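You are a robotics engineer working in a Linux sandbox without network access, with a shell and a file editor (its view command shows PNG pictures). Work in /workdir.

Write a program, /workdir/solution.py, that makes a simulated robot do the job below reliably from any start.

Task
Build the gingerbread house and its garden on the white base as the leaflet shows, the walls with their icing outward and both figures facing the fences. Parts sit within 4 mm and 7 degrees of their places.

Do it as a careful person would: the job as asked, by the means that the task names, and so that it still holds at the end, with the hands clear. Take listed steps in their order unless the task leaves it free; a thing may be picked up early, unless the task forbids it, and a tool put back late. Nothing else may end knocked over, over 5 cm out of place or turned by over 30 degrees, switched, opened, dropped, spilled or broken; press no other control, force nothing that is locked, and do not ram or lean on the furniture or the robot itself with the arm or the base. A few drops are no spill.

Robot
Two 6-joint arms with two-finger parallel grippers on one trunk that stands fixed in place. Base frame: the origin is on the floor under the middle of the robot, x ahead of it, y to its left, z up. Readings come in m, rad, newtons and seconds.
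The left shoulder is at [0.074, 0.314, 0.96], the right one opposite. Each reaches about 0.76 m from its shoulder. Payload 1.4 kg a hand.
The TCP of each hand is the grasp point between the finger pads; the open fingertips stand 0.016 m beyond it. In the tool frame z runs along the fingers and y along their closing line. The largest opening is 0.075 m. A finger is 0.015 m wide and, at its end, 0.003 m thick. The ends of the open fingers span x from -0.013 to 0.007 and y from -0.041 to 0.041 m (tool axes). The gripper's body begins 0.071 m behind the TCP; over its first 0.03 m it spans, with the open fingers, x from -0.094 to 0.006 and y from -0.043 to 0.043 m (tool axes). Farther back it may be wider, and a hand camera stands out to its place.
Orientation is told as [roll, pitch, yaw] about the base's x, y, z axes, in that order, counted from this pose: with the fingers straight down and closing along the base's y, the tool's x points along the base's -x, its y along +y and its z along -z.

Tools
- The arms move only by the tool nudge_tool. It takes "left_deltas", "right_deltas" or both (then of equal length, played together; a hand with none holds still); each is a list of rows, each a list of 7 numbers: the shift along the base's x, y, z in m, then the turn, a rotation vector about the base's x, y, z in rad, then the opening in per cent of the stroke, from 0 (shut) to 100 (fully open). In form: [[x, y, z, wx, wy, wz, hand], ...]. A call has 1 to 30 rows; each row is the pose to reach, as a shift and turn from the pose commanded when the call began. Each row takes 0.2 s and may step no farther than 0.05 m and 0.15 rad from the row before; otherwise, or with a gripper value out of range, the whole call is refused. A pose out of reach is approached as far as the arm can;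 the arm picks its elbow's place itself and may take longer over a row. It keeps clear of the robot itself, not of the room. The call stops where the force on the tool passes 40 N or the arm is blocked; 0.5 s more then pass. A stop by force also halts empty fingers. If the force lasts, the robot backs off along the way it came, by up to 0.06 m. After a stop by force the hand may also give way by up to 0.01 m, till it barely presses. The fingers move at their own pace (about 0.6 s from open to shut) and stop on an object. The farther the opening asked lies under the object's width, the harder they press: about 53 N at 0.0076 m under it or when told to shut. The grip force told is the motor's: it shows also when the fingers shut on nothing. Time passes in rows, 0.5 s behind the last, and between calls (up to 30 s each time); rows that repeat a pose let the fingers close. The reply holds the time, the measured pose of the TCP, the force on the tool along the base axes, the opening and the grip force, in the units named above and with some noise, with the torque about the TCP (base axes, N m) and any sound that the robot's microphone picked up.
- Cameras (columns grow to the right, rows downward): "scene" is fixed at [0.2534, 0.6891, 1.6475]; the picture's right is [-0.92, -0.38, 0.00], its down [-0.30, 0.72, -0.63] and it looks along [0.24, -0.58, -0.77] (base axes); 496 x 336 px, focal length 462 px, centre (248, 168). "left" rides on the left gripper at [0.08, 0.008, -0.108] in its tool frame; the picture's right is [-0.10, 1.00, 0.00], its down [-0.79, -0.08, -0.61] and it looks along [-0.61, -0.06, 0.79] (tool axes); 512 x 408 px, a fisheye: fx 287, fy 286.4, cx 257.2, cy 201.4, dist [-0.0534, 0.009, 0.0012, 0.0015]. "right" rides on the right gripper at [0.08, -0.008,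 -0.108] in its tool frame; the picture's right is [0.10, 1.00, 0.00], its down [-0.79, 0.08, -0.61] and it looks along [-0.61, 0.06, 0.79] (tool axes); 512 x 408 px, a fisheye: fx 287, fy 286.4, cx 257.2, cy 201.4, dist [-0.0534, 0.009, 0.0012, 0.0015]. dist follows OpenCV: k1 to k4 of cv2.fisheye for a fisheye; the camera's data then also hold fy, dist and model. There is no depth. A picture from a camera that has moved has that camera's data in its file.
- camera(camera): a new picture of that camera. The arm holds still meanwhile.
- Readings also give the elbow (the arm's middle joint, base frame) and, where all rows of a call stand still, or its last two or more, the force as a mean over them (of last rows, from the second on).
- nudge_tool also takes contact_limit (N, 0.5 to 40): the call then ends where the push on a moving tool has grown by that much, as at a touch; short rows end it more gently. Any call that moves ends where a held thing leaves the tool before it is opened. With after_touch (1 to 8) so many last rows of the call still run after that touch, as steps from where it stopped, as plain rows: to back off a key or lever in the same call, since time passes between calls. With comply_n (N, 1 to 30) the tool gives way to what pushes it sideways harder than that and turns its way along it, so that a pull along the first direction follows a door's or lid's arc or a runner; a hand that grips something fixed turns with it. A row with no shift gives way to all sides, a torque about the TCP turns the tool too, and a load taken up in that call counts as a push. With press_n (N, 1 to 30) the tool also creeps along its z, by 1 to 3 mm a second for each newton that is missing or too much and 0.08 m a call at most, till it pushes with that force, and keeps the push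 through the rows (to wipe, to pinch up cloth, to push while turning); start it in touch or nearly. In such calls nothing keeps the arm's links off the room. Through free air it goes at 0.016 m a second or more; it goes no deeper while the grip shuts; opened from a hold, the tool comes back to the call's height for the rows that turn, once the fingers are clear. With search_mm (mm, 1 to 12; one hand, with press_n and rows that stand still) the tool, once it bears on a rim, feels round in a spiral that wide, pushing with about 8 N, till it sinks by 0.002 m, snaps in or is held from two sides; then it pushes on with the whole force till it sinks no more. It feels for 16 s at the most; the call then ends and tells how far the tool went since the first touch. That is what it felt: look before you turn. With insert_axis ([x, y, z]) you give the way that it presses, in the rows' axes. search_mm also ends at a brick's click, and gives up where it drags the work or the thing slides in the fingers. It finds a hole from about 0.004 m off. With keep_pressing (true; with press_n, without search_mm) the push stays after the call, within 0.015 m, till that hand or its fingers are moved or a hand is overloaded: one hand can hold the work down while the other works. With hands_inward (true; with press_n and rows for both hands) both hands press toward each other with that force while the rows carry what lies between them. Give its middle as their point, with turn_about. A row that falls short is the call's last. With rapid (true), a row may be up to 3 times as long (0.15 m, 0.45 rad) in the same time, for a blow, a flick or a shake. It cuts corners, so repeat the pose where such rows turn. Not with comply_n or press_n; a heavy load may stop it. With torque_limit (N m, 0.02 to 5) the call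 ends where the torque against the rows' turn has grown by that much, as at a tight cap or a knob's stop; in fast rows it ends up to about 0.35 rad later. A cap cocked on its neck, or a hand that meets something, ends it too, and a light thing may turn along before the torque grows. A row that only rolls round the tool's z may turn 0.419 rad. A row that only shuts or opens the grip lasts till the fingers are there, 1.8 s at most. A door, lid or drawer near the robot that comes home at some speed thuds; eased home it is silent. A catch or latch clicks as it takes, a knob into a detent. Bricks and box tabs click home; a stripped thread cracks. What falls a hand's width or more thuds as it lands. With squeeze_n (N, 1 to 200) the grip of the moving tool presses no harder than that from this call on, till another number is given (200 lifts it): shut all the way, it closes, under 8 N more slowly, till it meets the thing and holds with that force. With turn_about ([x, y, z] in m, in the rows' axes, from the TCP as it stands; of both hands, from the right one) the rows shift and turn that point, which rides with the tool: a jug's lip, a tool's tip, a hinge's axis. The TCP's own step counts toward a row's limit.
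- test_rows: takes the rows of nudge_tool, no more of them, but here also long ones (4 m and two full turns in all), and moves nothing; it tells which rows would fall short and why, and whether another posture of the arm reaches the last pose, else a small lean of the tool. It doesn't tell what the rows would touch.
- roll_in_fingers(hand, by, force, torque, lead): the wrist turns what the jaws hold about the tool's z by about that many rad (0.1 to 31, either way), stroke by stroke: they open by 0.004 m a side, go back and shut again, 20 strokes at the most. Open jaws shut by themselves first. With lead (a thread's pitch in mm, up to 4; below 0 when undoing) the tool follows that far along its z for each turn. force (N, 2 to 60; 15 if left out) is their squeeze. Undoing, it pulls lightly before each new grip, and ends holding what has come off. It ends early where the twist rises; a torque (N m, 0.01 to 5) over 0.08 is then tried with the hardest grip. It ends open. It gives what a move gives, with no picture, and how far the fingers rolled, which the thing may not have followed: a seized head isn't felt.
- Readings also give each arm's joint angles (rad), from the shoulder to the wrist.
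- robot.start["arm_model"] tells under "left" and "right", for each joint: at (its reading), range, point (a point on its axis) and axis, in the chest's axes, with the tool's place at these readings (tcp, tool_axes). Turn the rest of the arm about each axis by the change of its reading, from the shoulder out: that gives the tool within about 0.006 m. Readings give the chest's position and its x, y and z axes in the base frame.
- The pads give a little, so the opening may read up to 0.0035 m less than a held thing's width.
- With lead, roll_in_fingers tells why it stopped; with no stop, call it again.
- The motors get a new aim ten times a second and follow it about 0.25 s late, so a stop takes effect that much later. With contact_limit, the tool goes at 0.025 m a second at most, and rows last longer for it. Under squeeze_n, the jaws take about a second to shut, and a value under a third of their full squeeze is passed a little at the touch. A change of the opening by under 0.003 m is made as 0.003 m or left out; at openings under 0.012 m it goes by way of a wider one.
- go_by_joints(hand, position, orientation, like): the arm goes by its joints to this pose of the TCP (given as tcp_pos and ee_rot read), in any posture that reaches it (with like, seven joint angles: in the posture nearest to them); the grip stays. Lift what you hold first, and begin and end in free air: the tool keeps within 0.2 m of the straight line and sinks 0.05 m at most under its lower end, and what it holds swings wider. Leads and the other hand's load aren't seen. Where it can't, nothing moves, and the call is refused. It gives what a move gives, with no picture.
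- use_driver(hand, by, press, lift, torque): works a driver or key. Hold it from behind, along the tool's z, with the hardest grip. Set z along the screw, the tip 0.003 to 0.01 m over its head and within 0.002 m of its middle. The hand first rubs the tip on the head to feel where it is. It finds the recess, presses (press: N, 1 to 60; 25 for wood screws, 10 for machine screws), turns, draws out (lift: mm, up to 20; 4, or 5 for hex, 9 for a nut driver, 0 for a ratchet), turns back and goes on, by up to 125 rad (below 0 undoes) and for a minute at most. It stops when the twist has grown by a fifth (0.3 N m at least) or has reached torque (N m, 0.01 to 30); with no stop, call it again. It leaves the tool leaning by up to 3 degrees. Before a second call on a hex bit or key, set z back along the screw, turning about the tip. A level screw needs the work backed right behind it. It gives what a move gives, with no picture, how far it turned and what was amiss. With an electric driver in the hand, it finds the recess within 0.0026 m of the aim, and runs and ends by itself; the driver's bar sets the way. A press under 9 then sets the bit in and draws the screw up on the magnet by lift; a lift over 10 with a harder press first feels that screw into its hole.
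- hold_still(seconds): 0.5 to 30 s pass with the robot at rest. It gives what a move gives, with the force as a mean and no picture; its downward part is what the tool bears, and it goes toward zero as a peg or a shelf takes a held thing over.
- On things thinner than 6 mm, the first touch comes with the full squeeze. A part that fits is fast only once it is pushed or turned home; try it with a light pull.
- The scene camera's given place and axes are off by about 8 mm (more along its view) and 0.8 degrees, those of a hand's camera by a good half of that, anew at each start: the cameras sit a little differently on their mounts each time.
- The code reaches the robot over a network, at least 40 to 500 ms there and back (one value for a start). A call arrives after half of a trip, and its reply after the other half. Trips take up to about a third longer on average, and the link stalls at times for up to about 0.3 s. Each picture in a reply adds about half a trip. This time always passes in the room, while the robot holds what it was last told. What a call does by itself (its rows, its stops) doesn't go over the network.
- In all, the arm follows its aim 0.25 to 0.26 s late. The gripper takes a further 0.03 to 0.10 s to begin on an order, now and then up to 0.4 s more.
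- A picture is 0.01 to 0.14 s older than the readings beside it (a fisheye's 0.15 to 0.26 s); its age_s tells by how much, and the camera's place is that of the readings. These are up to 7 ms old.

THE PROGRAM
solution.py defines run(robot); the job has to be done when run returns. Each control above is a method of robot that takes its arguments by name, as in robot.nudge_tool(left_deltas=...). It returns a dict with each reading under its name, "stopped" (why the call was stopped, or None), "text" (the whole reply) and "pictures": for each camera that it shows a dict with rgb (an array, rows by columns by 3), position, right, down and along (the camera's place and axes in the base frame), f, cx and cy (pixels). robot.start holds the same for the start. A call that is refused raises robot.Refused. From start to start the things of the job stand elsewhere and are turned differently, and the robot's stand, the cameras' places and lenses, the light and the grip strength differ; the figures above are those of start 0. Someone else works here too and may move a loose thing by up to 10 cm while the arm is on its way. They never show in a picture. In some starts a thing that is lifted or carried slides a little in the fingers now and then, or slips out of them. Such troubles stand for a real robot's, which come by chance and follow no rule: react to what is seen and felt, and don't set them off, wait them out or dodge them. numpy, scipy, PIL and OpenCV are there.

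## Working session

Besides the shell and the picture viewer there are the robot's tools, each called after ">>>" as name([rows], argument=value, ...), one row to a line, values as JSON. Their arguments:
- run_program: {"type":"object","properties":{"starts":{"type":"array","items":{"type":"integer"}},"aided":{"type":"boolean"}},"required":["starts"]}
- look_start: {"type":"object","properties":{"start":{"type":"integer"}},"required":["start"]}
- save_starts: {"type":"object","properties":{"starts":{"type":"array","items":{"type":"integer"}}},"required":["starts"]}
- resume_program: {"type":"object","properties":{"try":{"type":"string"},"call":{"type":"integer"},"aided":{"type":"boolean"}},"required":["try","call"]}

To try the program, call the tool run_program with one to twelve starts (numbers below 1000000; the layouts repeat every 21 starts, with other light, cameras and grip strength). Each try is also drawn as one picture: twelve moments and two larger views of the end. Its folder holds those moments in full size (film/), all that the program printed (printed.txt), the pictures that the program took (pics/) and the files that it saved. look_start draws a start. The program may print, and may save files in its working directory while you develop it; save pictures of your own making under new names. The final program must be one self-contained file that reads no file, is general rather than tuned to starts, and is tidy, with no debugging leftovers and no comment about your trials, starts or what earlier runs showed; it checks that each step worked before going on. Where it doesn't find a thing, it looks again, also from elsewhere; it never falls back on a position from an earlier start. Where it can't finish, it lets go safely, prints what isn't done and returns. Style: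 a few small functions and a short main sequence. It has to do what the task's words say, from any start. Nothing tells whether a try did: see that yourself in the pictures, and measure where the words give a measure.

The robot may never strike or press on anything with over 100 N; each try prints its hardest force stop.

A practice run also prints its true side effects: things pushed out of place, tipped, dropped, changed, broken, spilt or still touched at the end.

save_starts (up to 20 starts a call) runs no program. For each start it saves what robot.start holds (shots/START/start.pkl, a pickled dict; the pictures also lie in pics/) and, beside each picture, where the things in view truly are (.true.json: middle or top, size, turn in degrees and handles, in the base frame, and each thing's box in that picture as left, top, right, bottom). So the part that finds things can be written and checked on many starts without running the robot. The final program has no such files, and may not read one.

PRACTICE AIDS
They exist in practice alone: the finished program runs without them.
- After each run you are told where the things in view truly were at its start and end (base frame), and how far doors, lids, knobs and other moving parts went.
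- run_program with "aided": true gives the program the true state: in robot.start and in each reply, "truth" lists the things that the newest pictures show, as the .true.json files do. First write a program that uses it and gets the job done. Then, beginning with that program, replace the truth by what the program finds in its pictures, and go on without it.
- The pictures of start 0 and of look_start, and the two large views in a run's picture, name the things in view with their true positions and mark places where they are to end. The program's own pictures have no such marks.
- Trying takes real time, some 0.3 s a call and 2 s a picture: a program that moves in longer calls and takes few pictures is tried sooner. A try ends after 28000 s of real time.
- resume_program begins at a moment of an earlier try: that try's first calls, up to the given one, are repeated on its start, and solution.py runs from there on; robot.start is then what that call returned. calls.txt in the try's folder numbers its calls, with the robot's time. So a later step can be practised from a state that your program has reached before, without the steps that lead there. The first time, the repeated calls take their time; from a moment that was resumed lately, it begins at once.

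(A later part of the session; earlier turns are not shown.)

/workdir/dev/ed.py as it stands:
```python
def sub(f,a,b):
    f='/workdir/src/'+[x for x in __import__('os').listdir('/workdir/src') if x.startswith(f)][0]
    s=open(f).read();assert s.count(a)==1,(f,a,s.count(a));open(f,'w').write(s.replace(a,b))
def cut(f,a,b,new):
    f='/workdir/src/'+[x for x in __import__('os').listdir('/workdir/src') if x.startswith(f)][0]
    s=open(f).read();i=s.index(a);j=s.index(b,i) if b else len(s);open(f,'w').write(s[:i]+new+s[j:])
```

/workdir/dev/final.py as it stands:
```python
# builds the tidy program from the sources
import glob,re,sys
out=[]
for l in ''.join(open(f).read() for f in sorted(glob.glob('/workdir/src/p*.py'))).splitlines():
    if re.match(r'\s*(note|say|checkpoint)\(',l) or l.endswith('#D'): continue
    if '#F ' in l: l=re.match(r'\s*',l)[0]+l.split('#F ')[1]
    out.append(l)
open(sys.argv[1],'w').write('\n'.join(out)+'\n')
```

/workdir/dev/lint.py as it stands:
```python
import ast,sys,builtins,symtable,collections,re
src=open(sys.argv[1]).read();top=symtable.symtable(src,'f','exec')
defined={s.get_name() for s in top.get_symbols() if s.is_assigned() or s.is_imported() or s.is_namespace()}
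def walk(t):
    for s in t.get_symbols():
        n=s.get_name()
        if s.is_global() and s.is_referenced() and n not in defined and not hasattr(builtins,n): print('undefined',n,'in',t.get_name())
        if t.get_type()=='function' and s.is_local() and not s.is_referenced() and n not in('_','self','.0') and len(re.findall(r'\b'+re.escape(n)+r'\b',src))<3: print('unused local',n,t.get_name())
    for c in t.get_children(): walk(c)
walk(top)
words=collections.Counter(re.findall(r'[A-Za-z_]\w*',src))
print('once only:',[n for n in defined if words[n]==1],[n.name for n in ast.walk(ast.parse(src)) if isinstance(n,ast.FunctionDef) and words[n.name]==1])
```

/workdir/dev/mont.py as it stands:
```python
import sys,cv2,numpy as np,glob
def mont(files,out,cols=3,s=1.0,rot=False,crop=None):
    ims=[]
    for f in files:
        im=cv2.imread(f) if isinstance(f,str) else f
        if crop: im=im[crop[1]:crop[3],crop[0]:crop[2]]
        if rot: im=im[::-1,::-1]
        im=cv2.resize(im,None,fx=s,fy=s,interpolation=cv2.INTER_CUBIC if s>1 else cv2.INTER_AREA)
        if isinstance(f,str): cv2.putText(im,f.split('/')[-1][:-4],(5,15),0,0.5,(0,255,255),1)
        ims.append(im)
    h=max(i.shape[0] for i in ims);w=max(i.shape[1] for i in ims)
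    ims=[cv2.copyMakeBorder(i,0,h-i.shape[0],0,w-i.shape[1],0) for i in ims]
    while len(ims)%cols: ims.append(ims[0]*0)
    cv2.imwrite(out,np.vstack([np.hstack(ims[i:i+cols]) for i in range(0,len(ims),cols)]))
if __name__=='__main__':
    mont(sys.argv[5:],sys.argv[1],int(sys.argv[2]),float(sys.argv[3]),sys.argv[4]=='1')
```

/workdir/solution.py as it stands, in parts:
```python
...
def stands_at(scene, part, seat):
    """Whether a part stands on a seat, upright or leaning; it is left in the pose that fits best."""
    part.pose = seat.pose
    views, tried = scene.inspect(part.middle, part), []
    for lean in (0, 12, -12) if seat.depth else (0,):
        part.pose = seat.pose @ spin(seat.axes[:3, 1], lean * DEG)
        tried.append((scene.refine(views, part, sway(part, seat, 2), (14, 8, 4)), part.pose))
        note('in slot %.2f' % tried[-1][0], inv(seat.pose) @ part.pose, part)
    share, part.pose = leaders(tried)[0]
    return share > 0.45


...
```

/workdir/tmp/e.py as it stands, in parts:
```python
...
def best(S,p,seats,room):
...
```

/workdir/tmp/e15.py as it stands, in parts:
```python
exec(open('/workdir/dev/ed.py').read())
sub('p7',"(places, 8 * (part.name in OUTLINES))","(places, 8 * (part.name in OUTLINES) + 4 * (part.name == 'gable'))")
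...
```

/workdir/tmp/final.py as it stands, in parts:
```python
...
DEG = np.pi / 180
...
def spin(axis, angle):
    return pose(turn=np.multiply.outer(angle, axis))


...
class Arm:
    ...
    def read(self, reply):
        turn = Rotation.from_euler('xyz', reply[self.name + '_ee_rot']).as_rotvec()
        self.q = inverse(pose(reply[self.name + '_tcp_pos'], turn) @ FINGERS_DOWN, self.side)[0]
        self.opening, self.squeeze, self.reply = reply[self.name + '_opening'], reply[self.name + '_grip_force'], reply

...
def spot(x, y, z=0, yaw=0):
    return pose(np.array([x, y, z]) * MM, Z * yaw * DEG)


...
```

```bash
cd /workdir && cat > tmp/e16.py <<'E'
exec(open('/workdir/dev/ed.py').read())
sub('p6b','''    """Whether a part stands on a seat, upright or leaning; it is left in the pose that fits best."""''','''    """Whether a part stands on a seat, maybe leaning in its slot or shifted; it is left in the pose that fits best."""''')
sub('p6b',"""    for lean in (0, 12, -12) if seat.depth else (0,):
        part.pose = seat.pose @ spin(seat.axes[:3, 1], lean * DEG)
""","""    for start in [spin(seat.axes[:3, 1], lean * DEG) for lean in (0, 12, -12)] if seat.depth else [spot(x, 0) for x in (0, 8, -8, 16, -16)]:
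        part.pose = seat.pose @ start
""")
E
python3 tmp/e16.py && python3 dev/final.py solution.py && python3 dev/lint.py solution.py; wc -l solution.py; sed -n '1,30p' solution.py; grep -n "#" solution.py | grep -v "# ---" | cut -c1-190; grep -n "say(\|note(\|checkpoint\|truth\|grip0\|tag\b" solution.py; python3 -c "
import importlib.util,time
t=time.time();s=importlib.util.spec_from_file_location('s','solution.py');m=importlib.util.module_from_spec(s);s.loader.exec_module(m);print('import ok %.1f'%(time.time()-t))"
```

```text
unused local twins guesses
unused local onward plan
once only: [] []
1733 solution.py
"""Builds the gingerbread house and its garden as the leaflet shows."""
import collections
import contextlib
import functools
import itertools
import re

import cv2
import numpy as np
from scipy.ndimage import gaussian_filter1d
from scipy.optimize import least_squares
from scipy.spatial.transform import Rotation

MM = 0.001
DEG = np.pi / 180
X, Y, Z = np.eye(3)


class Trouble(Exception):
    """A step did not work out."""


class Lost(Trouble):
    """A part is not where it was thought to be."""

    def __init__(self, part):
        super().__init__(f'the {part.name} is lost')
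        self.part = part


603:    # The errors are: the arm's footing (6), joint offsets (6), sag of shoulder and wrist (2), the camera's seat (6).
604:    # The slop is what they left unexplained at the last look.
1329:    # A held roof shows a little narrower along the grip's line.
1542:        # The arm gives under the load, so the readings tell of 5 mm more than the load has come.
1614:    # A wall comes down slantwise between the gables, then turns in under their hooks.
import ok 1.8
```

>>> run_program(starts=[20,357,358,359,360,361,362,363,364,365,366,367])

```text
start 20: the program ran to its end; ended at 1661 s after 574 calls; force stops 0; side effects: none; picture: runs/048_start20/film.png
truly, at the start (base frame, m): gingerbread gable middle [0.635, 0.245, 0.807], turned -90.0 degrees; gingerbread wall middle [0.525, 0.245, 0.784], turned -90.0 degrees; gingerbread roof panel middle [0.537, -0.248, 0.764], turned 0.0 degrees; gingerbread figure middle [0.41, 0.287, 0.787], turned -90.0 degrees; wafer fence middle [0.38, 0.055, 0.772], turned -90.0 degrees; gingerbread gable middle [0.58, 0.245, 0.807], turned -90.0 degrees; gingerbread wall middle [0.47, 0.245, 0.784], turned -90.0 degrees; gingerbread roof panel middle [0.676, -0.207, 0.764], turned 87.0 degrees; gingerbread figure middle [0.41, 0.203, 0.787], turned -90.0 degrees; wafer fence middle [0.38, -0.055, 0.772], turned -90.0 degrees; chocolate chimney middle [0.446, -0.248, 0.772], turned -86.0 degrees; forked tree half middle [0.38, -0.165, 0.792], turned -90.0 degrees; pointed tree half middle [0.38, -0.268, 0.799], turned -90.0 degrees; peppermint stick middle [0.45, -0.285, 0.787], turned -90.0 degrees
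truly, at the end (base frame, m): gingerbread gable middle [0.501, 0.0, 0.815], turned -88.0 degrees; gingerbread wall middle [0.554, -0.044, 0.792], turned 1.0 degrees; gingerbread roof panel middle [0.553, 0.039, 0.854], turned 92.0 degrees; gingerbread figure middle [0.515, 0.111, 0.795], turned -88.0 degrees; wafer fence middle [0.43, -0.055, 0.78], turned -89.0 degrees; gingerbread gable middle [0.603, 0.002, 0.815], turned 91.0 degrees; gingerbread roof panel middle [0.553, -0.037, 0.854], turned 91.0 degrees; gingerbread figure middle [0.476, -0.115, 0.795], turned -88.0 degrees; wafer fence middle [0.427, 0.05, 0.78], turned -89.0 degrees; chocolate chimney middle [0.554, 0.001, 0.888], turned 92.0 degrees; forked tree half middle [0.561, -0.113, 0.8], turned 92.0 degrees; pointed tree half middle [0.561, -0.113, 0.807], turned -178.0 degrees; peppermint stick middle [0.43, 0.117, 0.795], turned -88.0 degrees
The house and its garden are built.

start 357: the program ran to its end; ended at 2091 s after 707 calls; force stops 0; side effects: none; picture: runs/048_start357/film.png
truly, at the start (base frame, m): gingerbread gable middle [0.685, 0.295, 0.807], turned -90.0 degrees; gingerbread wall middle [0.575, 0.295, 0.784], turned -90.0 degrees; gingerbread roof panel middle [0.555, -0.172, 0.764], turned 96.0 degrees; gingerbread figure middle [0.46, 0.337, 0.787], turned -90.0 degrees; wafer fence middle [0.43, 0.105, 0.772], turned -90.0 degrees; gingerbread gable middle [0.63, 0.295, 0.807], turned -90.0 degrees; gingerbread wall middle [0.52, 0.295, 0.784], turned -90.0 degrees; gingerbread roof panel middle [0.72, -0.196, 0.764], turned -44.0 degrees; gingerbread figure middle [0.46, 0.253, 0.787], turned -90.0 degrees; wafer fence middle [0.43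, -0.005, 0.772], turned -90.0 degrees; chocolate chimney middle [0.469, 0.076, 0.772], turned 18.0 degrees; forked tree half middle [0.43, -0.115, 0.792], turned -90.0 degrees; pointed tree half middle [0.43, -0.218, 0.799], turned -90.0 degrees; peppermint stick middle [0.5, -0.235, 0.787], turned -90.0 degrees; pastry board middle [0.57, 0.05, 0.754], turned -90.0 degrees; grooved house base middle [0.61, 0.05, 0.763], turned -90.0 degrees
truly, at the end (base frame, m): gingerbread gable middle [0.554, 0.05, 0.815], turned -89.0 degrees; gingerbread wall middle [0.602, 0.096, 0.792], turned -179.0 degrees; gingerbread roof panel middle [0.601, 0.089, 0.854], turned -89.0 degrees; gingerbread figure middle [0.567, 0.163, 0.795], turned -89.0 degrees; wafer fence middle [0.479, -0.002, 0.78], turned -90.0 degrees; gingerbread gable middle [0.653, 0.052, 0.815], turned 91.0 degrees; gingerbread wall middle [0.604, 0.007, 0.792], turned 1.0 degrees; gingerbread roof panel middle [0.604, 0.014, 0.854], turned -89.0 degrees; gingerbread figure middle [0.525, -0.063, 0.795], turned -89.0 degrees; wafer fence middle [0.478, 0.102, 0.78], turned -90.0 degrees; chocolate chimney middle [0.604, 0.051, 0.888], turned 91.0 degrees; forked tree half middle [0.61, -0.063, 0.8], turned -89.0 degrees; pointed tree half middle [0.61, -0.062, 0.807], turned -179.0 degrees; peppermint stick middle [0.482, 0.17, 0.795], turned -90.0 degrees
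The house and its garden are built.

start 358: the program ran to its end; ended at 2030 s after 669 calls; force stops 0; side effects: none; picture: runs/048_start358/film.png
truly, at the start (base frame, m): gingerbread gable middle [0.585, 0.145, 0.807], turned -90.0 degrees; gingerbread wall middle [0.475, 0.145, 0.784], turned -90.0 degrees; gingerbread roof panel middle [0.487, -0.348, 0.764], turned 0.0 degrees; gingerbread figure middle [0.36, 0.187, 0.787], turned -90.0 degrees; wafer fence middle [0.33, -0.045, 0.772], turned -90.0 degrees; gingerbread gable middle [0.53, 0.145, 0.807], turned -90.0 degrees; gingerbread wall middle [0.42, 0.145, 0.784], turned -90.0 degrees; gingerbread roof panel middle [0.621, -0.34, 0.764], turned 116.0 degrees; gingerbread figure middle [0.36, 0.103, 0.787], turned -90.0 degrees; wafer fence middle [0.33, -0.155, 0.772], turned -90.0 degrees; chocolate chimney middle [0.295, -0.412, 0.772], turned -88.0 degrees; forked tree half middle [0.33, -0.265, 0.792], turned -90.0 degrees; pointed tree half middle [0.33, -0.368, 0.799], turned -90.0 degrees; peppermint stick middle [0.4, -0.385, 0.787], turned -90.0 degrees; pastry board middle [0.47, -0.1, 0.754], turned -90.0 degrees; grooved house base middle [0.51, -0.1, 0.763], turned -90.0 degrees
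truly, at the end (base frame, m): gingerbread gable middle [0.495, -0.1, 0.815], turned -90.0 degrees; gingerbread roof panel middle [0.543, -0.137, 0.854], turned -90.0 degrees; gingerbread figure middle [0.51, 0.012, 0.795], turned -90.0 degrees; wafer fence middle [0.42, -0.049, 0.78], turned -90.0 degrees; gingerbread gable middle [0.595, -0.1, 0.815], turned 90.0 degrees; gingerbread wall middle [0.545, -0.144, 0.792], turned 0.0 degrees; gingerbread roof panel middle [0.544, -0.062, 0.854], turned 90.0 degrees; gingerbread figure middle [0.465, -0.214, 0.795], turned -90.0 degrees; wafer fence middle [0.42, -0.152, 0.78], turned -90.0 degrees; chocolate chimney middle [0.544, -0.099, 0.888], turned -90.0 degrees; forked tree half middle [0.55, -0.214, 0.8], turned -90.0 degrees; pointed tree half middle [0.55, -0.214, 0.807], turned 0.0 degrees; peppermint stick middle [0.425, 0.02, 0.795], turned -89.0 degrees
Trying again, as the roof is lost.
The house and its garden are built.

start 359: the program ran to its end; ended at 1881 s after 604 calls; force stops 0; side effects: none; picture: runs/048_start359/film.png
truly, at the start (base frame, m): gingerbread gable middle [0.535, 0.145, 0.807], turned -90.0 degrees; gingerbread wall middle [0.425, 0.145, 0.784], turned -90.0 degrees; gingerbread roof panel middle [0.437, -0.348, 0.764], turned 0.0 degrees; gingerbread figure middle [0.31, 0.187, 0.787], turned -90.0 degrees; wafer fence middle [0.28, -0.045, 0.772], turned -90.0 degrees; gingerbread gable middle [0.48, 0.145, 0.807], turned -90.0 degrees; gingerbread wall middle [0.37, 0.145, 0.784], turned -90.0 degrees; gingerbread roof panel middle [0.566, -0.368, 0.764], turned 151.0 degrees; gingerbread figure middle [0.31, 0.103, 0.787], turned -90.0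 degrees; wafer fence middle [0.28, -0.155, 0.772], turned -90.0 degrees; chocolate chimney middle [0.635, -0.233, 0.755], turned 18.0 degrees; forked tree half middle [0.28, -0.265, 0.792], turned -90.0 degrees; pointed tree half middle [0.28, -0.368, 0.799], turned -90.0 degrees; peppermint stick middle [0.35, -0.385, 0.787], turned -90.0 degrees; pastry board middle [0.42, -0.1, 0.754], turned -90.0 degrees; grooved house base middle [0.46, -0.1, 0.763], turned -90.0 degrees
truly, at the end (base frame, m): gingerbread gable middle [0.545, -0.101, 0.815], turned 90.0 degrees; gingerbread wall middle [0.496, -0.056, 0.792], turned 180.0 degrees; gingerbread roof panel middle [0.495, -0.138, 0.854], turned 90.0 degrees; gingerbread figure middle [0.46, 0.012, 0.795], turned -90.0 degrees; wafer fence middle [0.37, -0.049, 0.78], turned -90.0 degrees; gingerbread gable middle [0.442, -0.1, 0.815], turned -90.0 degrees; gingerbread wall middle [0.495, -0.144, 0.792], turned 0.0 degrees; gingerbread roof panel middle [0.496, -0.063, 0.854], turned -90.0 degrees; gingerbread figure middle [0.415, -0.214, 0.795], turned -90.0 degrees; wafer fence middle [0.37, -0.152, 0.78], turned -90.0 degrees; chocolate chimney middle [0.495, -0.101, 0.888], turned -90.0 degrees; forked tree half middle [0.5, -0.214, 0.8], turned -90.0 degrees; pointed tree half middle [0.5, -0.214, 0.807], turned 0.0 degrees; peppermint stick middle [0.375, 0.02, 0.795], turned -90.0 degrees
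Trying again, as the roof is lost.
The house and its garden are built.

start 360: the program ran to its end; ended at 1823 s after 645 calls; force stops 0; side effects: none; picture: runs/048_start360/film.png
truly, at the start (base frame, m): gingerbread gable middle [0.635, 0.195, 0.807], turned -90.0 degrees; gingerbread wall middle [0.525, 0.195, 0.784], turned -90.0 degrees; gingerbread roof panel middle [0.537, -0.298, 0.764], turned 0.0 degrees; gingerbread figure middle [0.41, 0.237, 0.787], turned -90.0 degrees; wafer fence middle [0.38, 0.005, 0.772], turned -90.0 degrees; gingerbread gable middle [0.58, 0.195, 0.807], turned -90.0 degrees; gingerbread wall middle [0.47, 0.195, 0.784], turned -90.0 degrees; gingerbread roof panel middle [0.647, -0.298, 0.764], turned 0.0 degrees; gingerbread figure middle [0.41, 0.153, 0.787], turned -90.0 degrees; wafer fence middle [0.38, -0.105, 0.772], turned -90.0 degrees; chocolate chimney middle [0.416, -0.354, 0.772], turned -84.0 degrees; forked tree half middle [0.38, -0.215, 0.792], turned -90.0 degrees; pointed tree half middle [0.38, -0.318, 0.799], turned -90.0 degrees; peppermint stick middle [0.45, -0.335, 0.787], turned -90.0 degrees; pastry board middle [0.52, -0.05, 0.754], turned -90.0 degrees; grooved house base middle [0.56, -0.05, 0.763], turned -90.0 degrees
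truly, at the end (base frame, m): gingerbread gable middle [0.504, -0.048, 0.815], turned -92.0 degrees; gingerbread wall middle [0.555, -0.006, 0.792], turned 178.0 degrees; gingerbread roof panel middle [0.557, -0.012, 0.854], turned -92.0 degrees; gingerbread figure middle [0.522, 0.064, 0.795], turned -92.0 degrees; wafer fence middle [0.43, 0.005, 0.78], turned -92.0 degrees; gingerbread gable middle [0.603, -0.052, 0.815], turned 88.0 degrees; gingerbread wall middle [0.552, -0.094, 0.792], turned -2.0 degrees; gingerbread roof panel middle [0.551, -0.087, 0.854], turned 88.0 degrees; gingerbread figure middle [0.47, -0.162, 0.795], turned -92.0 degrees; wafer fence middle [0.427, -0.098, 0.78], turned -91.0 degrees; chocolate chimney middle [0.553, -0.05, 0.888], turned -92.0 degrees; forked tree half middle [0.555, -0.164, 0.8], turned -92.0 degrees; pointed tree half middle [0.555, -0.164, 0.807], turned -2.0 degrees; peppermint stick middle [0.437, 0.073, 0.795], turned -91.0 degrees
The house and its garden are built.

start 361: the program ran to its end; ended at 1548 s after 560 calls; force stops 0; side effects: none; picture: runs/048_start361/film.png
truly, at the start (base frame, m): gingerbread gable middle [0.635, 0.195, 0.807], turned -90.0 degrees; gingerbread wall middle [0.525, 0.195, 0.784], turned -90.0 degrees; gingerbread roof panel middle [0.537, -0.298, 0.764], turned 0.0 degrees; gingerbread figure middle [0.41, 0.237, 0.787], turned -90.0 degrees; wafer fence middle [0.38, 0.005, 0.772], turned -90.0 degrees; gingerbread gable middle [0.58, 0.195, 0.807], turned -90.0 degrees; gingerbread wall middle [0.47, 0.195, 0.784], turned -90.0 degrees; gingerbread roof panel middle [0.676, -0.31, 0.764], turned 100.0 degrees; gingerbread figure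 middle [0.41, 0.153, 0.787], turned -90.0 degrees; wafer fence middle [0.38, -0.105, 0.772], turned -90.0 degrees; chocolate chimney middle [0.431, -0.288, 0.772], turned -154.0 degrees; forked tree half middle [0.38, -0.215, 0.792], turned -90.0 degrees; pointed tree half middle [0.38, -0.318, 0.799], turned -90.0 degrees; peppermint stick middle [0.45, -0.335, 0.787], turned -90.0 degrees; pastry board middle [0.52, -0.05, 0.754], turned -90.0 degrees; grooved house base middle [0.56, -0.05, 0.763], turned -90.0 degrees
truly, at the end (base frame, m): gingerbread gable middle [0.502, -0.048, 0.815], turned -92.0 degrees; gingerbread wall middle [0.55, -0.093, 0.792], turned -2.0 degrees; gingerbread roof panel middle [0.55, -0.087, 0.854], turned -92.0 degrees; gingerbread figure middle [0.519, 0.064, 0.795], turned -91.0 degrees; wafer fence middle [0.428, 0.007, 0.78], turned -91.0 degrees; gingerbread gable middle [0.601, -0.051, 0.815], turned 88.0 degrees; gingerbread roof panel middle [0.552, -0.011, 0.854], turned 88.0 degrees; gingerbread figure middle [0.468, -0.16, 0.795], turned -92.0 degrees; wafer fence middle [0.424, -0.097, 0.78], turned -92.0 degrees; chocolate chimney middle [0.551, -0.049, 0.888], turned -92.0 degrees; forked tree half middle [0.552, -0.162, 0.8], turned -92.0 degrees; pointed tree half middle [0.552, -0.162, 0.807], turned -2.0 degrees; peppermint stick middle [0.435, 0.075, 0.795], turned -92.0 degrees
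The house and its garden are built.

start 362: the program ran to its end; ended at 2108 s after 732 calls; force stops 0; side effects: none; picture: runs/048_start362/film.png
truly, at the start (base frame, m): gingerbread gable middle [0.685, 0.245, 0.807], turned -90.0 degrees; gingerbread wall middle [0.575, 0.245, 0.784], turned -90.0 degrees; gingerbread roof panel middle [0.587, -0.248, 0.764], turned 0.0 degrees; gingerbread figure middle [0.46, 0.287, 0.787], turned -90.0 degrees; wafer fence middle [0.43, 0.055, 0.772], turned -90.0 degrees; gingerbread gable middle [0.63, 0.245, 0.807], turned -90.0 degrees; gingerbread wall middle [0.52, 0.245, 0.784], turned -90.0 degrees; gingerbread roof panel middle [0.708, -0.263, 0.764], turned 36.0 degrees; gingerbread figure middle [0.46, 0.203, 0.787], turned -90.0 degrees; wafer fence middle [0.43, -0.055, 0.772], turned -90.0 degrees; chocolate chimney middle [0.467, -0.232, 0.772], turned 101.0 degrees; forked tree half middle [0.43, -0.165, 0.792], turned -90.0 degrees; pointed tree half middle [0.43, -0.268, 0.799], turned -90.0 degrees; peppermint stick middle [0.5, -0.285, 0.787], turned -90.0 degrees; pastry board middle [0.57, 0.0, 0.754], turned -90.0 degrees; grooved house base middle [0.61, 0.0, 0.763], turned -90.0 degrees
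truly, at the end (base frame, m): gingerbread gable middle [0.554, -0.005, 0.815], turned -92.0 degrees; gingerbread wall middle [0.605, 0.038, 0.792], turned 178.0 degrees; gingerbread roof panel middle [0.604, 0.031, 0.854], turned 88.0 degrees; gingerbread figure middle [0.573, 0.107, 0.795], turned -92.0 degrees; wafer fence middle [0.481, 0.05, 0.78], turned -91.0 degrees; gingerbread gable middle [0.653, -0.008, 0.815], turned 88.0 degrees; gingerbread wall middle [0.602, -0.051, 0.792], turned -2.0 degrees; gingerbread roof panel middle [0.602, -0.044, 0.854], turned 88.0 degrees; gingerbread figure middle [0.52, -0.118, 0.795], turned -92.0 degrees; wafer fence middle [0.477, -0.055, 0.78], turned -92.0 degrees; chocolate chimney middle [0.606, -0.007, 0.888], turned 88.0 degrees; forked tree half middle [0.606, -0.121, 0.8], turned -92.0 degrees; pointed tree half middle [0.606, -0.121, 0.807], turned 178.0 degrees; peppermint stick middle [0.488, 0.117, 0.795], turned -91.0 degrees
Trying again, as the chimney is lost.
The house and its garden are built.

start 363: the program ran to its end; ended at 1839 s after 597 calls; force stops 0; side effects: none; picture: runs/048_start363/film.png
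truly, at the start (base frame, m): gingerbread gable middle [0.535, 0.195, 0.807], turned -90.0 degrees; gingerbread wall middle [0.425, 0.195, 0.784], turned -90.0 degrees; gingerbread roof panel middle [0.437, -0.298, 0.764], turned 0.0 degrees; gingerbread figure middle [0.31, 0.237, 0.787], turned -90.0 degrees; wafer fence middle [0.28, 0.005, 0.772], turned -90.0 degrees; gingerbread gable middle [0.48, 0.195, 0.807], turned -90.0 degrees; gingerbread wall middle [0.37, 0.195, 0.784], turned -90.0 degrees; gingerbread roof panel middle [0.613, -0.324, 0.761], turned -176.0 degrees; gingerbread figure middle [0.31, 0.153, 0.787], turned -90.0 degrees; wafer fence middle [0.28, -0.105, 0.772], turned -90.0 degrees; chocolate chimney middle [0.531, -0.337, 0.772], turned 118.0 degrees; forked tree half middle [0.28, -0.215, 0.792], turned -90.0 degrees; pointed tree half middle [0.28, -0.318, 0.799], turned -90.0 degrees; peppermint stick middle [0.35, -0.335, 0.787], turned -90.0 degrees; pastry board middle [0.42, -0.05, 0.754], turned -90.0 degrees; grooved house base middle [0.46, -0.05, 0.763], turned -90.0 degrees
truly, at the end (base frame, m): gingerbread gable middle [0.445, -0.051, 0.815], turned -90.0 degrees; gingerbread wall middle [0.495, -0.095, 0.792], turned 0.0 degrees; gingerbread roof panel middle [0.494, -0.088, 0.854], turned -90.0 degrees; gingerbread figure middle [0.46, 0.062, 0.795], turned -90.0 degrees; wafer fence middle [0.37, 0.002, 0.78], turned -90.0 degrees; gingerbread gable middle [0.544, -0.051, 0.815], turned 90.0 degrees; gingerbread wall middle [0.495, -0.005, 0.792], turned 180.0 degrees; gingerbread roof panel middle [0.493, -0.013, 0.854], turned -90.0 degrees; gingerbread figure middle [0.415, -0.164, 0.795], turned -90.0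 degrees; wafer fence middle [0.37, -0.102, 0.78], turned -90.0 degrees; chocolate chimney middle [0.495, -0.051, 0.888], turned -90.0 degrees; forked tree half middle [0.5, -0.164, 0.8], turned -90.0 degrees; pointed tree half middle [0.5, -0.164, 0.807], turned 0.0 degrees; peppermint stick middle [0.375, 0.07, 0.795], turned -90.0 degrees
Trying again, as the gable has shifted in the fingers.
The house and its garden are built.

start 364: the program ran to its end; ended at 763 s after 226 calls; force stops 0; side effects: none; picture: runs/048_start364/film.png
truly, at the start (base frame, m): gingerbread gable middle [0.535, 0.195, 0.807], turned -90.0 degrees; gingerbread wall middle [0.425, 0.195, 0.784], turned -90.0 degrees; gingerbread roof panel middle [0.43, -0.329, 0.764], turned 172.0 degrees; gingerbread figure middle [0.31, 0.237, 0.787], turned -90.0 degrees; wafer fence middle [0.28, 0.005, 0.772], turned -90.0 degrees; gingerbread gable middle [0.48, 0.195, 0.807], turned -90.0 degrees; gingerbread wall middle [0.37, 0.195, 0.784], turned -90.0 degrees; gingerbread roof panel middle [0.547, -0.298, 0.764], turned 0.0 degrees; gingerbread figure middle [0.31, 0.153, 0.787], turned -90.0 degrees; wafer fence middle [0.28, -0.105, 0.772], turned -90.0 degrees; chocolate chimney middle [0.337, -0.379, 0.772], turned -158.0 degrees; forked tree half middle [0.28, -0.215, 0.792], turned -90.0 degrees; pointed tree half middle [0.28, -0.318, 0.799], turned -90.0 degrees; peppermint stick middle [0.35, -0.335, 0.787], turned -90.0 degrees; pastry board middle [0.42, -0.05, 0.754], turned -90.0 degrees; grooved house base middle [0.46, -0.05, 0.763], turned -90.0 degrees
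truly, at the end (base frame, m): gingerbread gable middle [0.545, -0.015, 0.831], turned 91.0 degrees; gingerbread wall middle [0.425, 0.195, 0.784], turned -90.0 degrees; gingerbread roof panel middle [0.43, -0.329, 0.764], turned 172.0 degrees; gingerbread figure middle [0.31, 0.237, 0.787], turned -90.0 degrees; wafer fence middle [0.28, 0.005, 0.772], turned -90.0 degrees; gingerbread gable middle [0.48, 0.195, 0.807], turned -90.0 degrees; gingerbread wall middle [0.37, 0.195, 0.784], turned -90.0 degrees; gingerbread roof panel middle [0.547, -0.298, 0.764], turned 0.0 degrees; gingerbread figure middle [0.31, 0.153, 0.787], turned -90.0 degrees; wafer fence middle [0.28, -0.105, 0.772], turned -90.0 degrees; chocolate chimney middle [0.337, -0.379, 0.772], turned -158.0 degrees; forked tree half middle [0.28, -0.215, 0.792], turned -90.0 degrees; pointed tree half middle [0.28, -0.318, 0.799], turned -90.0 degrees; peppermint stick middle [0.35, -0.335, 0.787], turned -90.0 degrees
Trying again, as the gable does not go into its place.
Trying again, as the gable does not go into its place.
Stopped, as no arm can bring the gable to its place.
Not in place: gable, gable, wall, wall, figure, figure, fence, fence, forked tree, pointed tree, stick, roof, roof, chimney

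start 365: the program ran to its end; ended at 1911 s after 681 calls; force stops 0; side effects: none; picture: runs/048_start365/film.png
truly, at the start (base frame, m): gingerbread gable middle [0.635, 0.245, 0.807], turned -90.0 degrees; gingerbread wall middle [0.525, 0.245, 0.784], turned -90.0 degrees; gingerbread roof panel middle [0.537, -0.248, 0.764], turned 0.0 degrees; gingerbread figure middle [0.41, 0.287, 0.787], turned -90.0 degrees; wafer fence middle [0.38, 0.055, 0.772], turned -90.0 degrees; gingerbread gable middle [0.58, 0.245, 0.807], turned -90.0 degrees; gingerbread wall middle [0.47, 0.245, 0.784], turned -90.0 degrees; gingerbread roof panel middle [0.681, -0.204, 0.764], turned -90.0 degrees; gingerbread figure middle [0.41, 0.203, 0.787], turned -90.0 degrees; wafer fence middle [0.38, -0.055, 0.772], turned -90.0 degrees; chocolate chimney middle [0.461, -0.322, 0.772], turned -165.0 degrees; forked tree half middle [0.38, -0.165, 0.792], turned -90.0 degrees; pointed tree half middle [0.38, -0.268, 0.799], turned -90.0 degrees; peppermint stick middle [0.45, -0.285, 0.787], turned -90.0 degrees; pastry board middle [0.52, 0.0, 0.754], turned -90.0 degrees; grooved house base middle [0.56, 0.0, 0.763], turned -90.0 degrees
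truly, at the end (base frame, m): gingerbread gable middle [0.503, 0.001, 0.815], turned -91.0 degrees; gingerbread wall middle [0.551, -0.044, 0.792], turned -1.0 degrees; gingerbread roof panel middle [0.555, 0.038, 0.854], turned -91.0 degrees; gingerbread figure middle [0.52, 0.113, 0.795], turned -91.0 degrees; wafer fence middle [0.43, 0.055, 0.78], turned -91.0 degrees; gingerbread gable middle [0.602, -0.001, 0.815], turned 89.0 degrees; gingerbread wall middle [0.554, 0.045, 0.792], turned 179.0 degrees; gingerbread roof panel middle [0.552, -0.038, 0.854], turned -91.0 degrees; gingerbread figure middle [0.471, -0.112, 0.795], turned -91.0 degrees; wafer fence middle [0.427, -0.049, 0.78], turned -91.0 degrees; chocolate chimney middle [0.556, 0.0, 0.888], turned -91.0 degrees; forked tree half middle [0.555, -0.113, 0.8], turned -91.0 degrees; pointed tree half middle [0.556, -0.114, 0.807], turned 179.0 degrees; peppermint stick middle [0.436, 0.123, 0.795], turned -4.0 degrees
Trying again, as the roof is lost.
Trying again, as the robot is in the way of its left arm.
The house and its garden are built.

start 366: the program ran to its end; ended at 2517 s after 881 calls; force stops 0; side effects: none; picture: runs/048_start366/film.png
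truly, at the start (base frame, m): gingerbread gable middle [0.685, 0.145, 0.807], turned -90.0 degrees; gingerbread wall middle [0.575, 0.145, 0.784], turned -90.0 degrees; gingerbread roof panel middle [0.587, -0.348, 0.764], turned 0.0 degrees; gingerbread figure middle [0.46, 0.187, 0.787], turned -90.0 degrees; wafer fence middle [0.43, -0.045, 0.772], turned -90.0 degrees; gingerbread gable middle [0.63, 0.145, 0.807], turned -90.0 degrees; gingerbread wall middle [0.52, 0.145, 0.784], turned -90.0 degrees; gingerbread roof panel middle [0.703, -0.354, 0.764], turned 151.0 degrees; gingerbread figure middle [0.46, 0.103, 0.787], turned -90.0 degrees; wafer fence middle [0.43, -0.155, 0.772], turned -90.0 degrees; chocolate chimney middle [0.518, -0.346, 0.772], turned -15.0 degrees; forked tree half middle [0.43, -0.265, 0.792], turned -90.0 degrees; pointed tree half middle [0.43, -0.368, 0.799], turned -90.0 degrees; peppermint stick middle [0.5, -0.385, 0.787], turned -90.0 degrees
truly, at the end (base frame, m): gingerbread gable middle [0.553, -0.099, 0.815], turned -91.0 degrees; gingerbread wall middle [0.604, -0.056, 0.792], turned 178.0 degrees; gingerbread roof panel middle [0.604, -0.062, 0.854], turned -91.0 degrees; gingerbread figure middle [0.571, 0.013, 0.795], turned -92.0 degrees; wafer fence middle [0.479, -0.044, 0.78], turned -91.0 degrees; gingerbread gable middle [0.652, -0.101, 0.815], turned 89.0 degrees; gingerbread wall middle [0.602, -0.144, 0.792], turned -2.0 degrees; gingerbread roof panel middle [0.6, -0.138, 0.854], turned 89.0 degrees; gingerbread figure middle [0.52, -0.212, 0.795], turned -92.0 degrees; wafer fence middle [0.476, -0.148, 0.78], turned 88.0 degrees; chocolate chimney middle [0.604, -0.1, 0.888], turned 89.0 degrees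; forked tree half middle [0.604, -0.214, 0.8], turned 88.0 degrees; pointed tree half middle [0.605, -0.214, 0.807], turned -2.0 degrees; peppermint stick middle [0.486, 0.023, 0.795], turned -94.0 degrees
Trying again, as the gable has shifted in the fingers.
The house and its garden are built.

start 367: the program ran to its end; ended at 1873 s after 641 calls; force stops 0; side effects: none; picture: runs/048_start367/film.png
truly, at the start (base frame, m): gingerbread gable middle [0.635, 0.195, 0.807], turned -90.0 degrees; gingerbread wall middle [0.525, 0.195, 0.784], turned -90.0 degrees; gingerbread roof panel middle [0.514, -0.258, 0.764], turned 90.0 degrees; gingerbread figure middle [0.41, 0.237, 0.787], turned -90.0 degrees; wafer fence middle [0.38, 0.005, 0.772], turned -90.0 degrees; gingerbread gable middle [0.58, 0.195, 0.807], turned -90.0 degrees; gingerbread wall middle [0.47, 0.195, 0.784], turned -90.0 degrees; gingerbread roof panel middle [0.647, -0.298, 0.764], turned 0.0 degrees; gingerbread figure middle [0.41, 0.153, 0.787], turned -90.0 degrees; wafer fence middle [0.38, -0.105, 0.772], turned -90.0 degrees; chocolate chimney middle [0.418, -0.092, 0.772], turned -94.0 degrees; forked tree half middle [0.38, -0.215, 0.792], turned -90.0 degrees; pointed tree half middle [0.38, -0.318, 0.799], turned -90.0 degrees; peppermint stick middle [0.45, -0.335, 0.787], turned -90.0 degrees; pastry board middle [0.52, -0.05, 0.754], turned -90.0 degrees; grooved house base middle [0.56, -0.05, 0.763], turned -90.0 degrees
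truly, at the end (base frame, m): gingerbread gable middle [0.501, -0.048, 0.815], turned -92.0 degrees; gingerbread wall middle [0.549, -0.094, 0.792], turned -2.0 degrees; gingerbread roof panel middle [0.551, -0.012, 0.854], turned 88.0 degrees; gingerbread figure middle [0.519, 0.064, 0.795], turned -92.0 degrees; wafer fence middle [0.427, 0.006, 0.78], turned -92.0 degrees; gingerbread gable middle [0.601, -0.052, 0.815], turned 88.0 degrees; gingerbread roof panel middle [0.548, -0.088, 0.854], turned 88.0 degrees; gingerbread figure middle [0.467, -0.161, 0.795], turned -92.0 degrees; wafer fence middle [0.424, -0.097, 0.78], turned 88.0 degrees; chocolate chimney middle [0.551, -0.05, 0.888], turned -92.0 degrees; forked tree half middle [0.552, -0.164, 0.8], turned 88.0 degrees; pointed tree half middle [0.552, -0.164, 0.807], turned -2.0 degrees; peppermint stick middle [0.435, 0.075, 0.795], turned -92.0 degrees
Trying again, as the chimney is lost.
The house and its garden are built.
```

```bash
cd /workdir && cp solution.py tmp/final_v10.py && cp -r src tmp/src_v10 && ls runs/048_start364 runs/048_start364/film && cat runs/048_start364/printed.txt && ls runs/048_start364/pics | grep -v json | tr '\n' ' ' && awk '{printf "%s:%s ", $1, substr($4,1,1)}' runs/048_start364/calls.txt | cut -c1-1500
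```

```text
runs/048_start364:
calls.txt
film
film.png
pics
printed.txt
solution.py

runs/048_start364/film:
00_0s.png
01_25s.png
02_59s.png
03_78s.png
04_112s.png
05_190s.png
06_246s.png
07_317s.png
08_397s.png
09_475s.png
10_613s.png
11_763s.png
Trying again, as the gable does not go into its place.
Trying again, as the gable does not go into its place.
Stopped, as no arm can bring the gable to its place.
Not in place: gable, gable, wall, wall, figure, figure, fence, fence, forked tree, pointed tree, stick, roof, roof, chimney
000_left.png 000_right.png 000_scene.png 005_left.png 008_right.png 013_left.png 016_left.png 019_left.png 021_left.png 026_right.png 029_right.png 031_right.png 036_right.png 039_right.png 042_right.png 045_right.png 047_right.png 050_right.png 052_right.png 055_right.png 057_right.png 060_right.png 062_right.png 070_left.png 086_left.png 087_right.png 092_left.png 093_right.png 095_left.png 096_right.png 100_left.png 101_right.png 103_left.png 104_right.png 107_left.png 108_right.png 110_left.png 111_right.png 113_left.png 114_right.png 120_left.png 121_right.png 124_left.png 125_right.png 134_left.png 135_right.png 138_left.png 139_right.png 141_left.png 142_right.png 151_left.png 152_right.png 155_left.png 156_right.png 158_left.png 159_right.png 162_left.png 163_right.png 165_left.png 166_right.png 169_left.png 170_right.png 175_left.png 176_right.png 179_left.png 180_right.png 185_left.png 186_right.png 194_left.png 195_right.png 199_left.png 200_right.png 204_left.png 205_right.png 209_left.png 210_right.png 214_left.png 216_left.png 223_left.png 234_left.png 235_right.png 238_left.png 239_right.png 241_left.png 242_right.png 250_left.png 251_right.png 259_left.png 260_right.png 1:n 2:n 3:n 4:c 5:n 6:c 7:n 8:n 9:c 10:n 11:c 12:n 13:c 14:n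 15:c 16:n 17:n 18:c 19:n 20:c 21:n 22:c 23:n 24:n 25:c 26:n 27:c 28:n 29:c 30:n 31:c 32:n 33:c 34:n 35:c 36:n 37:c 38:n 39:c 40:n 41:c 42:n 43:c 44:n 45:c 46:n 47:n 48:n 49:n 50:g 51:c 52:n 53:n 54:n 55:n 56:n 57:n 58:n 59:n 60:n 61:n 62:g 63:n 64:c 65:c 66:n 67:n 68:n 69:c 70:c 71:n 72:c 73:c 74:n 75:n 76:c 77:c 78:n 79:c 80:c 81:n 82:c 83:c 84:n 85:c 86:c 87:n 88:c 89:c 90:n 91:n 92:n 93:n 94:c 95:c 96:n 97:c 98:c 99:n 100:n 101:n 102:n 103:n 104:n 105:n 106:c 107:c 108:n 109:c 110:c 111:n 112:c 113:c 114:n 115:n 116:n 117:n 118:n 119:n 120:n 121:c 122:c 123:n 124:c 125:c 126:n 127:c 128:c 129:n 130:n 131:c 132:c 133:n 134:c 135:c 136:n 137:c 138:c 139:n 140:n 141:n 142:n 143:c 144:c 145:n 146:c 147:c 148:n 149:n 150:n 151:n 152:c 153:c 154:n 155:n 156:n 157:n 158:g 159:n 160:c 161:c 162:n 163:n 164:c 165:c 166:n 167:n 168:n 169:c 170:c 171:n 172:n 173:n 174:c 175:c 176:n 177:n 178:c 179:n 180:c 181:n 182:n 183:n 184:n 185:g 186:c 187:n 188:n 189:n 190:n 191:n 192:g 193:n 194:n 195:g 196:n 197:c 198:c 199:n 200:c 201:c 202:n 203:c 204:c 205:n 206:n 207:n 208:n 209:g 210:n 211:c 212:c 213:n 214:n 215:g 216:n 217:n 218:n 219:c 220:c 221:n 222:n 223:n 224:n 225:n 226:n 
```

View /workdir/runs/048_start364/film.png

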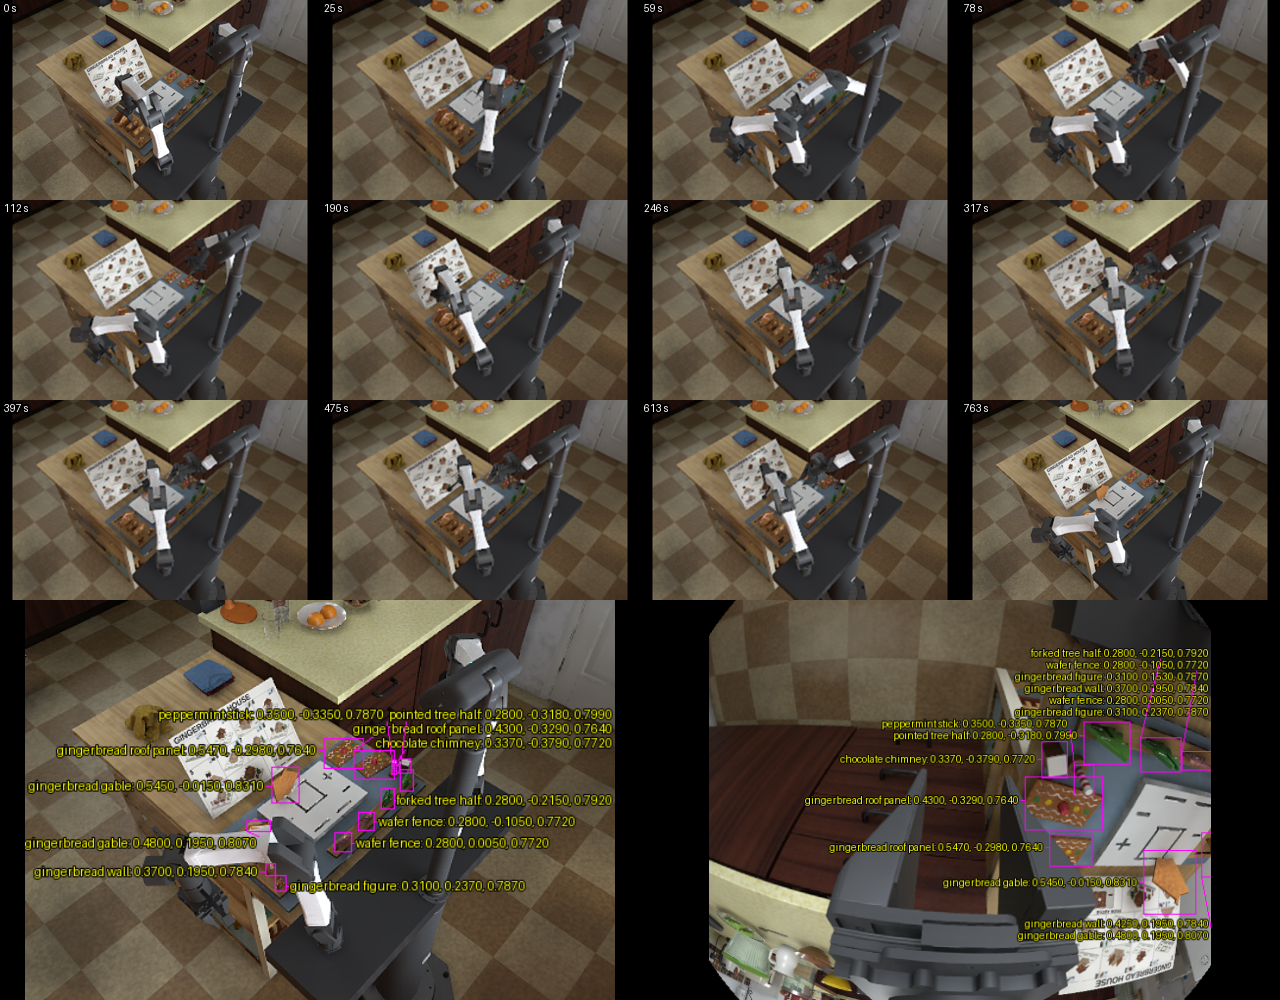

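```bash
cd /workdir && python3 - <<'E'
import cv2,numpy as np,sys
sys.path.insert(0,'dev')
from mont import mont
ims=[]
for n in '070_left 086_left 087_right 093_right 096_right 101_right 108_right 121_right 135_right 152_right 180_right 210_right'.split():
    im=np.ascontiguousarray(np.rot90(cv2.imread('runs/048_start364/pics/%s.png'%n),2));cv2.putText(im,n,(5,20),0,.7,(0,255,255),2);ims.append(im)
mont(ims,'tmp/raw.png',3)
E
cat > tmp/chk.py <<'E'
import numpy as np,sys
T={'g':[(84.5,0,63),(-14.5,0,63)],'w':[(35,44.5,40),(35,-44.5,40)],'r':[(35,38.2,101.7),(35,-38.2,101.7)],'c':[(35,0,136)],'t':[(40,-114,48)],'p':[(40,-114,54.8)],'f':[(-45,-114,43),(0,112,43)],'s':[(-85,120,43)],'n':[(-90,52,27.8),(-90,-52,27.8)]}
for l in open(sys.argv[1]):
    name,rest=l.split(':');it=[(x.split()[0],np.array(x.split()[1:4],float),float(x.split()[4])) for x in rest.split(';')]
    best=None
    for yaw in np.arange(-4,4,0.05):
        c,s=np.cos(np.radians(yaw)),np.sin(np.radians(yaw));R=np.array([[c,-s,0],[s,c,0],[0,0,1]])
        m=np.mean([p for k,p,_ in it if k=='c'],0)-R@T['c'][0]
        pr=[(k,p,min((R@t for t in T[k]),key=lambda t:np.linalg.norm(p-m-t)),y) for k,p,y in it]
        o=np.mean([p-t for k,p,t,y in pr if k in 'wtpfsn'],0);o[2]=752
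        e=sum(np.sum((p-t-o)**2) for k,p,t,y in pr if k in 'wtpfsn')
        if best is None or e<best[0]: best=e,yaw,o,pr,R
    e,yaw,o,pr,R=best
    face=[round((y-yaw+180)%360-180) for k,p,t,y in sorted(pr,key=lambda x:(x[0],-x[2][0] if x[0]=='g' else x[2][1])) if k in 'gwf']
    print(name,'base',o[:2].round(1),'%.1f'%yaw,' '.join('%s%.1f'%(k,np.linalg.norm(p-t-o)) for k,p,t,y in sorted(pr,key=lambda x:x[0])),'| turn %.0f'%max(abs((y-yaw+45)%90-45) for k,p,t,y in pr if k!='s'),face)
E
cat > tmp/r048.txt <<'E'
20:g 501 0 815 -88;w 554 -44 792 1;r 553 39 854 92;f 515 111 795 -88;n 430 -55 780 -89;g 603 2 815 91;r 553 -37 854 91;f 476 -115 795 -88;n 427 50 780 -89;c 554 1 888 92;t 561 -113 800 92;p 561 -113 807 -178;s 430 117 795 -88
357:g 554 50 815 -89;w 602 96 792 -179;r 601 89 854 -89;f 567 163 795 -89;n 479 -2 780 -90;g 653 52 815 91;w 604 7 792 1;r 604 14 854 -89;f 525 -63 795 -89;n 478 102 780 -90;c 604 51 888 91;t 610 -63 800 -89;p 610 -62 807 -179;s 482 170 795 -90
358:g 495 -100 815 -90;r 543 -137 854 -90;f 510 12 795 -90;n 420 -49 780 -90;g 595 -100 815 90;w 545 -144 792 0;r 544 -62 854 90;f 465 -214 795 -90;n 420 -152 780 -90;c 544 -99 888 -90;t 550 -214 800 -90;p 550 -214 807 0;s 425 20 795 -89
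359:g 545 -101 815 90;w 496 -56 792 180;r 495 -138 854 90;f 460 12 795 -90;n 370 -49 780 -90;g 442 -100 815 -90;w 495 -144 792 0;r 496 -63 854 -90;f 415 -214 795 -90;n 370 -152 780 -90;c 495 -101 888 -90;t 500 -214 800 -90;p 500 -214 807 0;s 375 20 795 -90
360:g 504 -48 815 -92;w 555 -6 792 178;r 557 -12 854 -92;f 522 64 795 -92;n 430 5 780 -92;g 603 -52 815 88;w 552 -94 792 -2;r 551 -87 854 88;f 470 -162 795 -92;n 427 -98 780 -91;c 553 -50 888 -92;t 555 -164 800 -92;p 555 -164 807 -2;s 437 73 795 -91
361:g 502 -48 815 -92;w 550 -93 792 -2;r 550 -87 854 -92;f 519 64 795 -91;n 428 7 780 -91;g 601 -51 815 88;r 552 -11 854 88;f 468 -160 795 -92;n 424 -97 780 -92;c 551 -49 888 -92;t 552 -162 800 -92;p 552 -162 807 -2;s 435 75 795 -92
362:g 554 -5 815 -92;w 605 38 792 178;r 604 31 854 88;f 573 107 795 -92;n 481 50 780 -91;g 653 -8 815 88;w 602 -51 792 -2;r 602 -44 854 88;f 520 -118 795 -92;n 477 -55 780 -92;c 606 -7 888 88;t 606 -121 800 -92;p 606 -121 807 178;s 488 117 795 -91
363:g 445 -51 815 -90;w 495 -95 792 0;r 494 -88 854 -90;f 460 62 795 -90;n 370 2 780 -90;g 544 -51 815 90;w 495 -5 792 180;r 493 -13 854 -90;f 415 -164 795 -90;n 370 -102 780 -90;c 495 -51 888 -90;t 500 -164 800 -90;p 500 -164 807 0;s 375 70 795 -90
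365:g 503 1 815 -91;w 551 -44 792 -1;r 555 38 854 -91;f 520 113 795 -91;n 430 55 780 -91;g 602 -1 815 89;w 554 45 792 179;r 552 -38 854 -91;f 471 -112 795 -91;n 427 -49 780 -91;c 556 0 888 -91;t 555 -113 800 -91;p 556 -114 807 179;s 436 123 795 -4
366:g 553 -99 815 -91;w 604 -56 792 178;r 604 -62 854 -91;f 571 13 795 -92;n 479 -44 780 -91;g 652 -101 815 89;w 602 -144 792 -2;r 600 -138 854 89;f 520 -212 795 -92;n 476 -148 780 88;c 604 -100 888 89;t 604 -214 800 88;p 605 -214 807 -2;s 486 23 795 -94
367:g 501 -48 815 -92;w 549 -94 792 -2;r 551 -12 854 88;f 519 64 795 -92;n 427 6 780 -92;g 601 -52 815 88;r 548 -88 854 88;f 467 -161 795 -92;n 424 -97 780 88;c 551 -50 888 -92;t 552 -164 800 88;p 552 -164 807 -2;s 435 75 795 -92
E
python3 tmp/chk.py tmp/r048.txt
```

```text
20 base [ 5.181e+02 -3.000e-01] 1.5 c1.0 f0.7 f0.5 g2.7 g0.4 n0.6 n0.7 p0.3 r1.0 r1.3 s0.4 t0.2 w0.3 | turn 1 [-89, -89, 90, -89, 0]
357 base [568.4  51.1] 0.7 c0.8 f0.1 f0.5 g0.9 g0.3 n0.2 n0.3 p0.4 r2.1 r0.7 s0.2 t0.7 w0.8 w0.1 | turn 1 [-90, -90, 90, -90, 0, -180]
358 base [ 510. -100.] 0.0 c1.4 f0.1 f0.1 g0.5 g0.5 n0.9 n0.2 p0.2 r2.4 r1.0 s0.2 t0.1 w0.5 | turn 0 [-90, -90, 90, -90, 0]
359 base [ 460.1 -100.1] -0.0 c0.9 f0.2 f0.2 g1.0 g3.6 n0.9 n0.3 p0.3 r0.4 r1.4 s0.2 t0.2 w1.0 w0.6 | turn 0 [-90, -90, 90, -90, 0, -180]
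360 base [518.5 -49. ] -1.7 c0.4 f1.1 f0.4 g0.5 g0.6 n0.6 n0.4 p0.3 r2.5 r1.8 s0.4 t0.2 w0.6 w0.5 | turn 1 [-90, -90, 90, -90, 0, 180]
361 base [516.  -47.4] -1.8 c0.5 f0.6 f0.5 g1.1 g1.1 n0.5 n0.6 p0.8 r0.5 r0.7 s0.4 t0.8 w0.4 | turn 1 [-90, -89, 90, -90, 0]
362 base [569.1  -5.5] -1.9 c2.0 f0.6 f0.4 g0.6 g0.5 n0.7 n0.7 p0.7 r1.4 r1.2 s0.2 t0.7 w0.5 w0.6 | turn 1 [-90, -90, 90, -90, 0, 180]
363 base [460. -50.] -0.0 c1.0 f0.0 f0.0 g1.1 g1.1 n0.2 n0.2 p0.2 r1.1 r2.4 s0.0 t0.0 w0.5 w0.5 | turn 0 [-90, -90, 90, -90, 0, -180]
365 base [518.    1.2] -1.3 c3.0 f0.5 f0.5 g0.7 g0.6 n0.8 n0.3 p0.6 r1.3 r0.4 s0.3 t0.9 w1.1 w0.1 | turn 0 [-90, -90, 90, -90, 0, -180]
366 base [567.8 -98.9] -1.6 c1.2 f0.1 f0.5 g0.5 g0.4 n0.6 n0.6 p0.5 r0.4 r1.7 s0.4 t0.6 w0.6 w0.6 | turn 1 [-90, -90, 91, -89, 0, 180]
367 base [515.6 -48.4] -1.9 c0.6 f0.6 f0.2 g0.2 g1.2 n0.7 n0.4 p0.4 r1.1 r1.4 s0.7 t0.4 w0.1 | turn 0 [-90, -90, 90, -90, 0]
```

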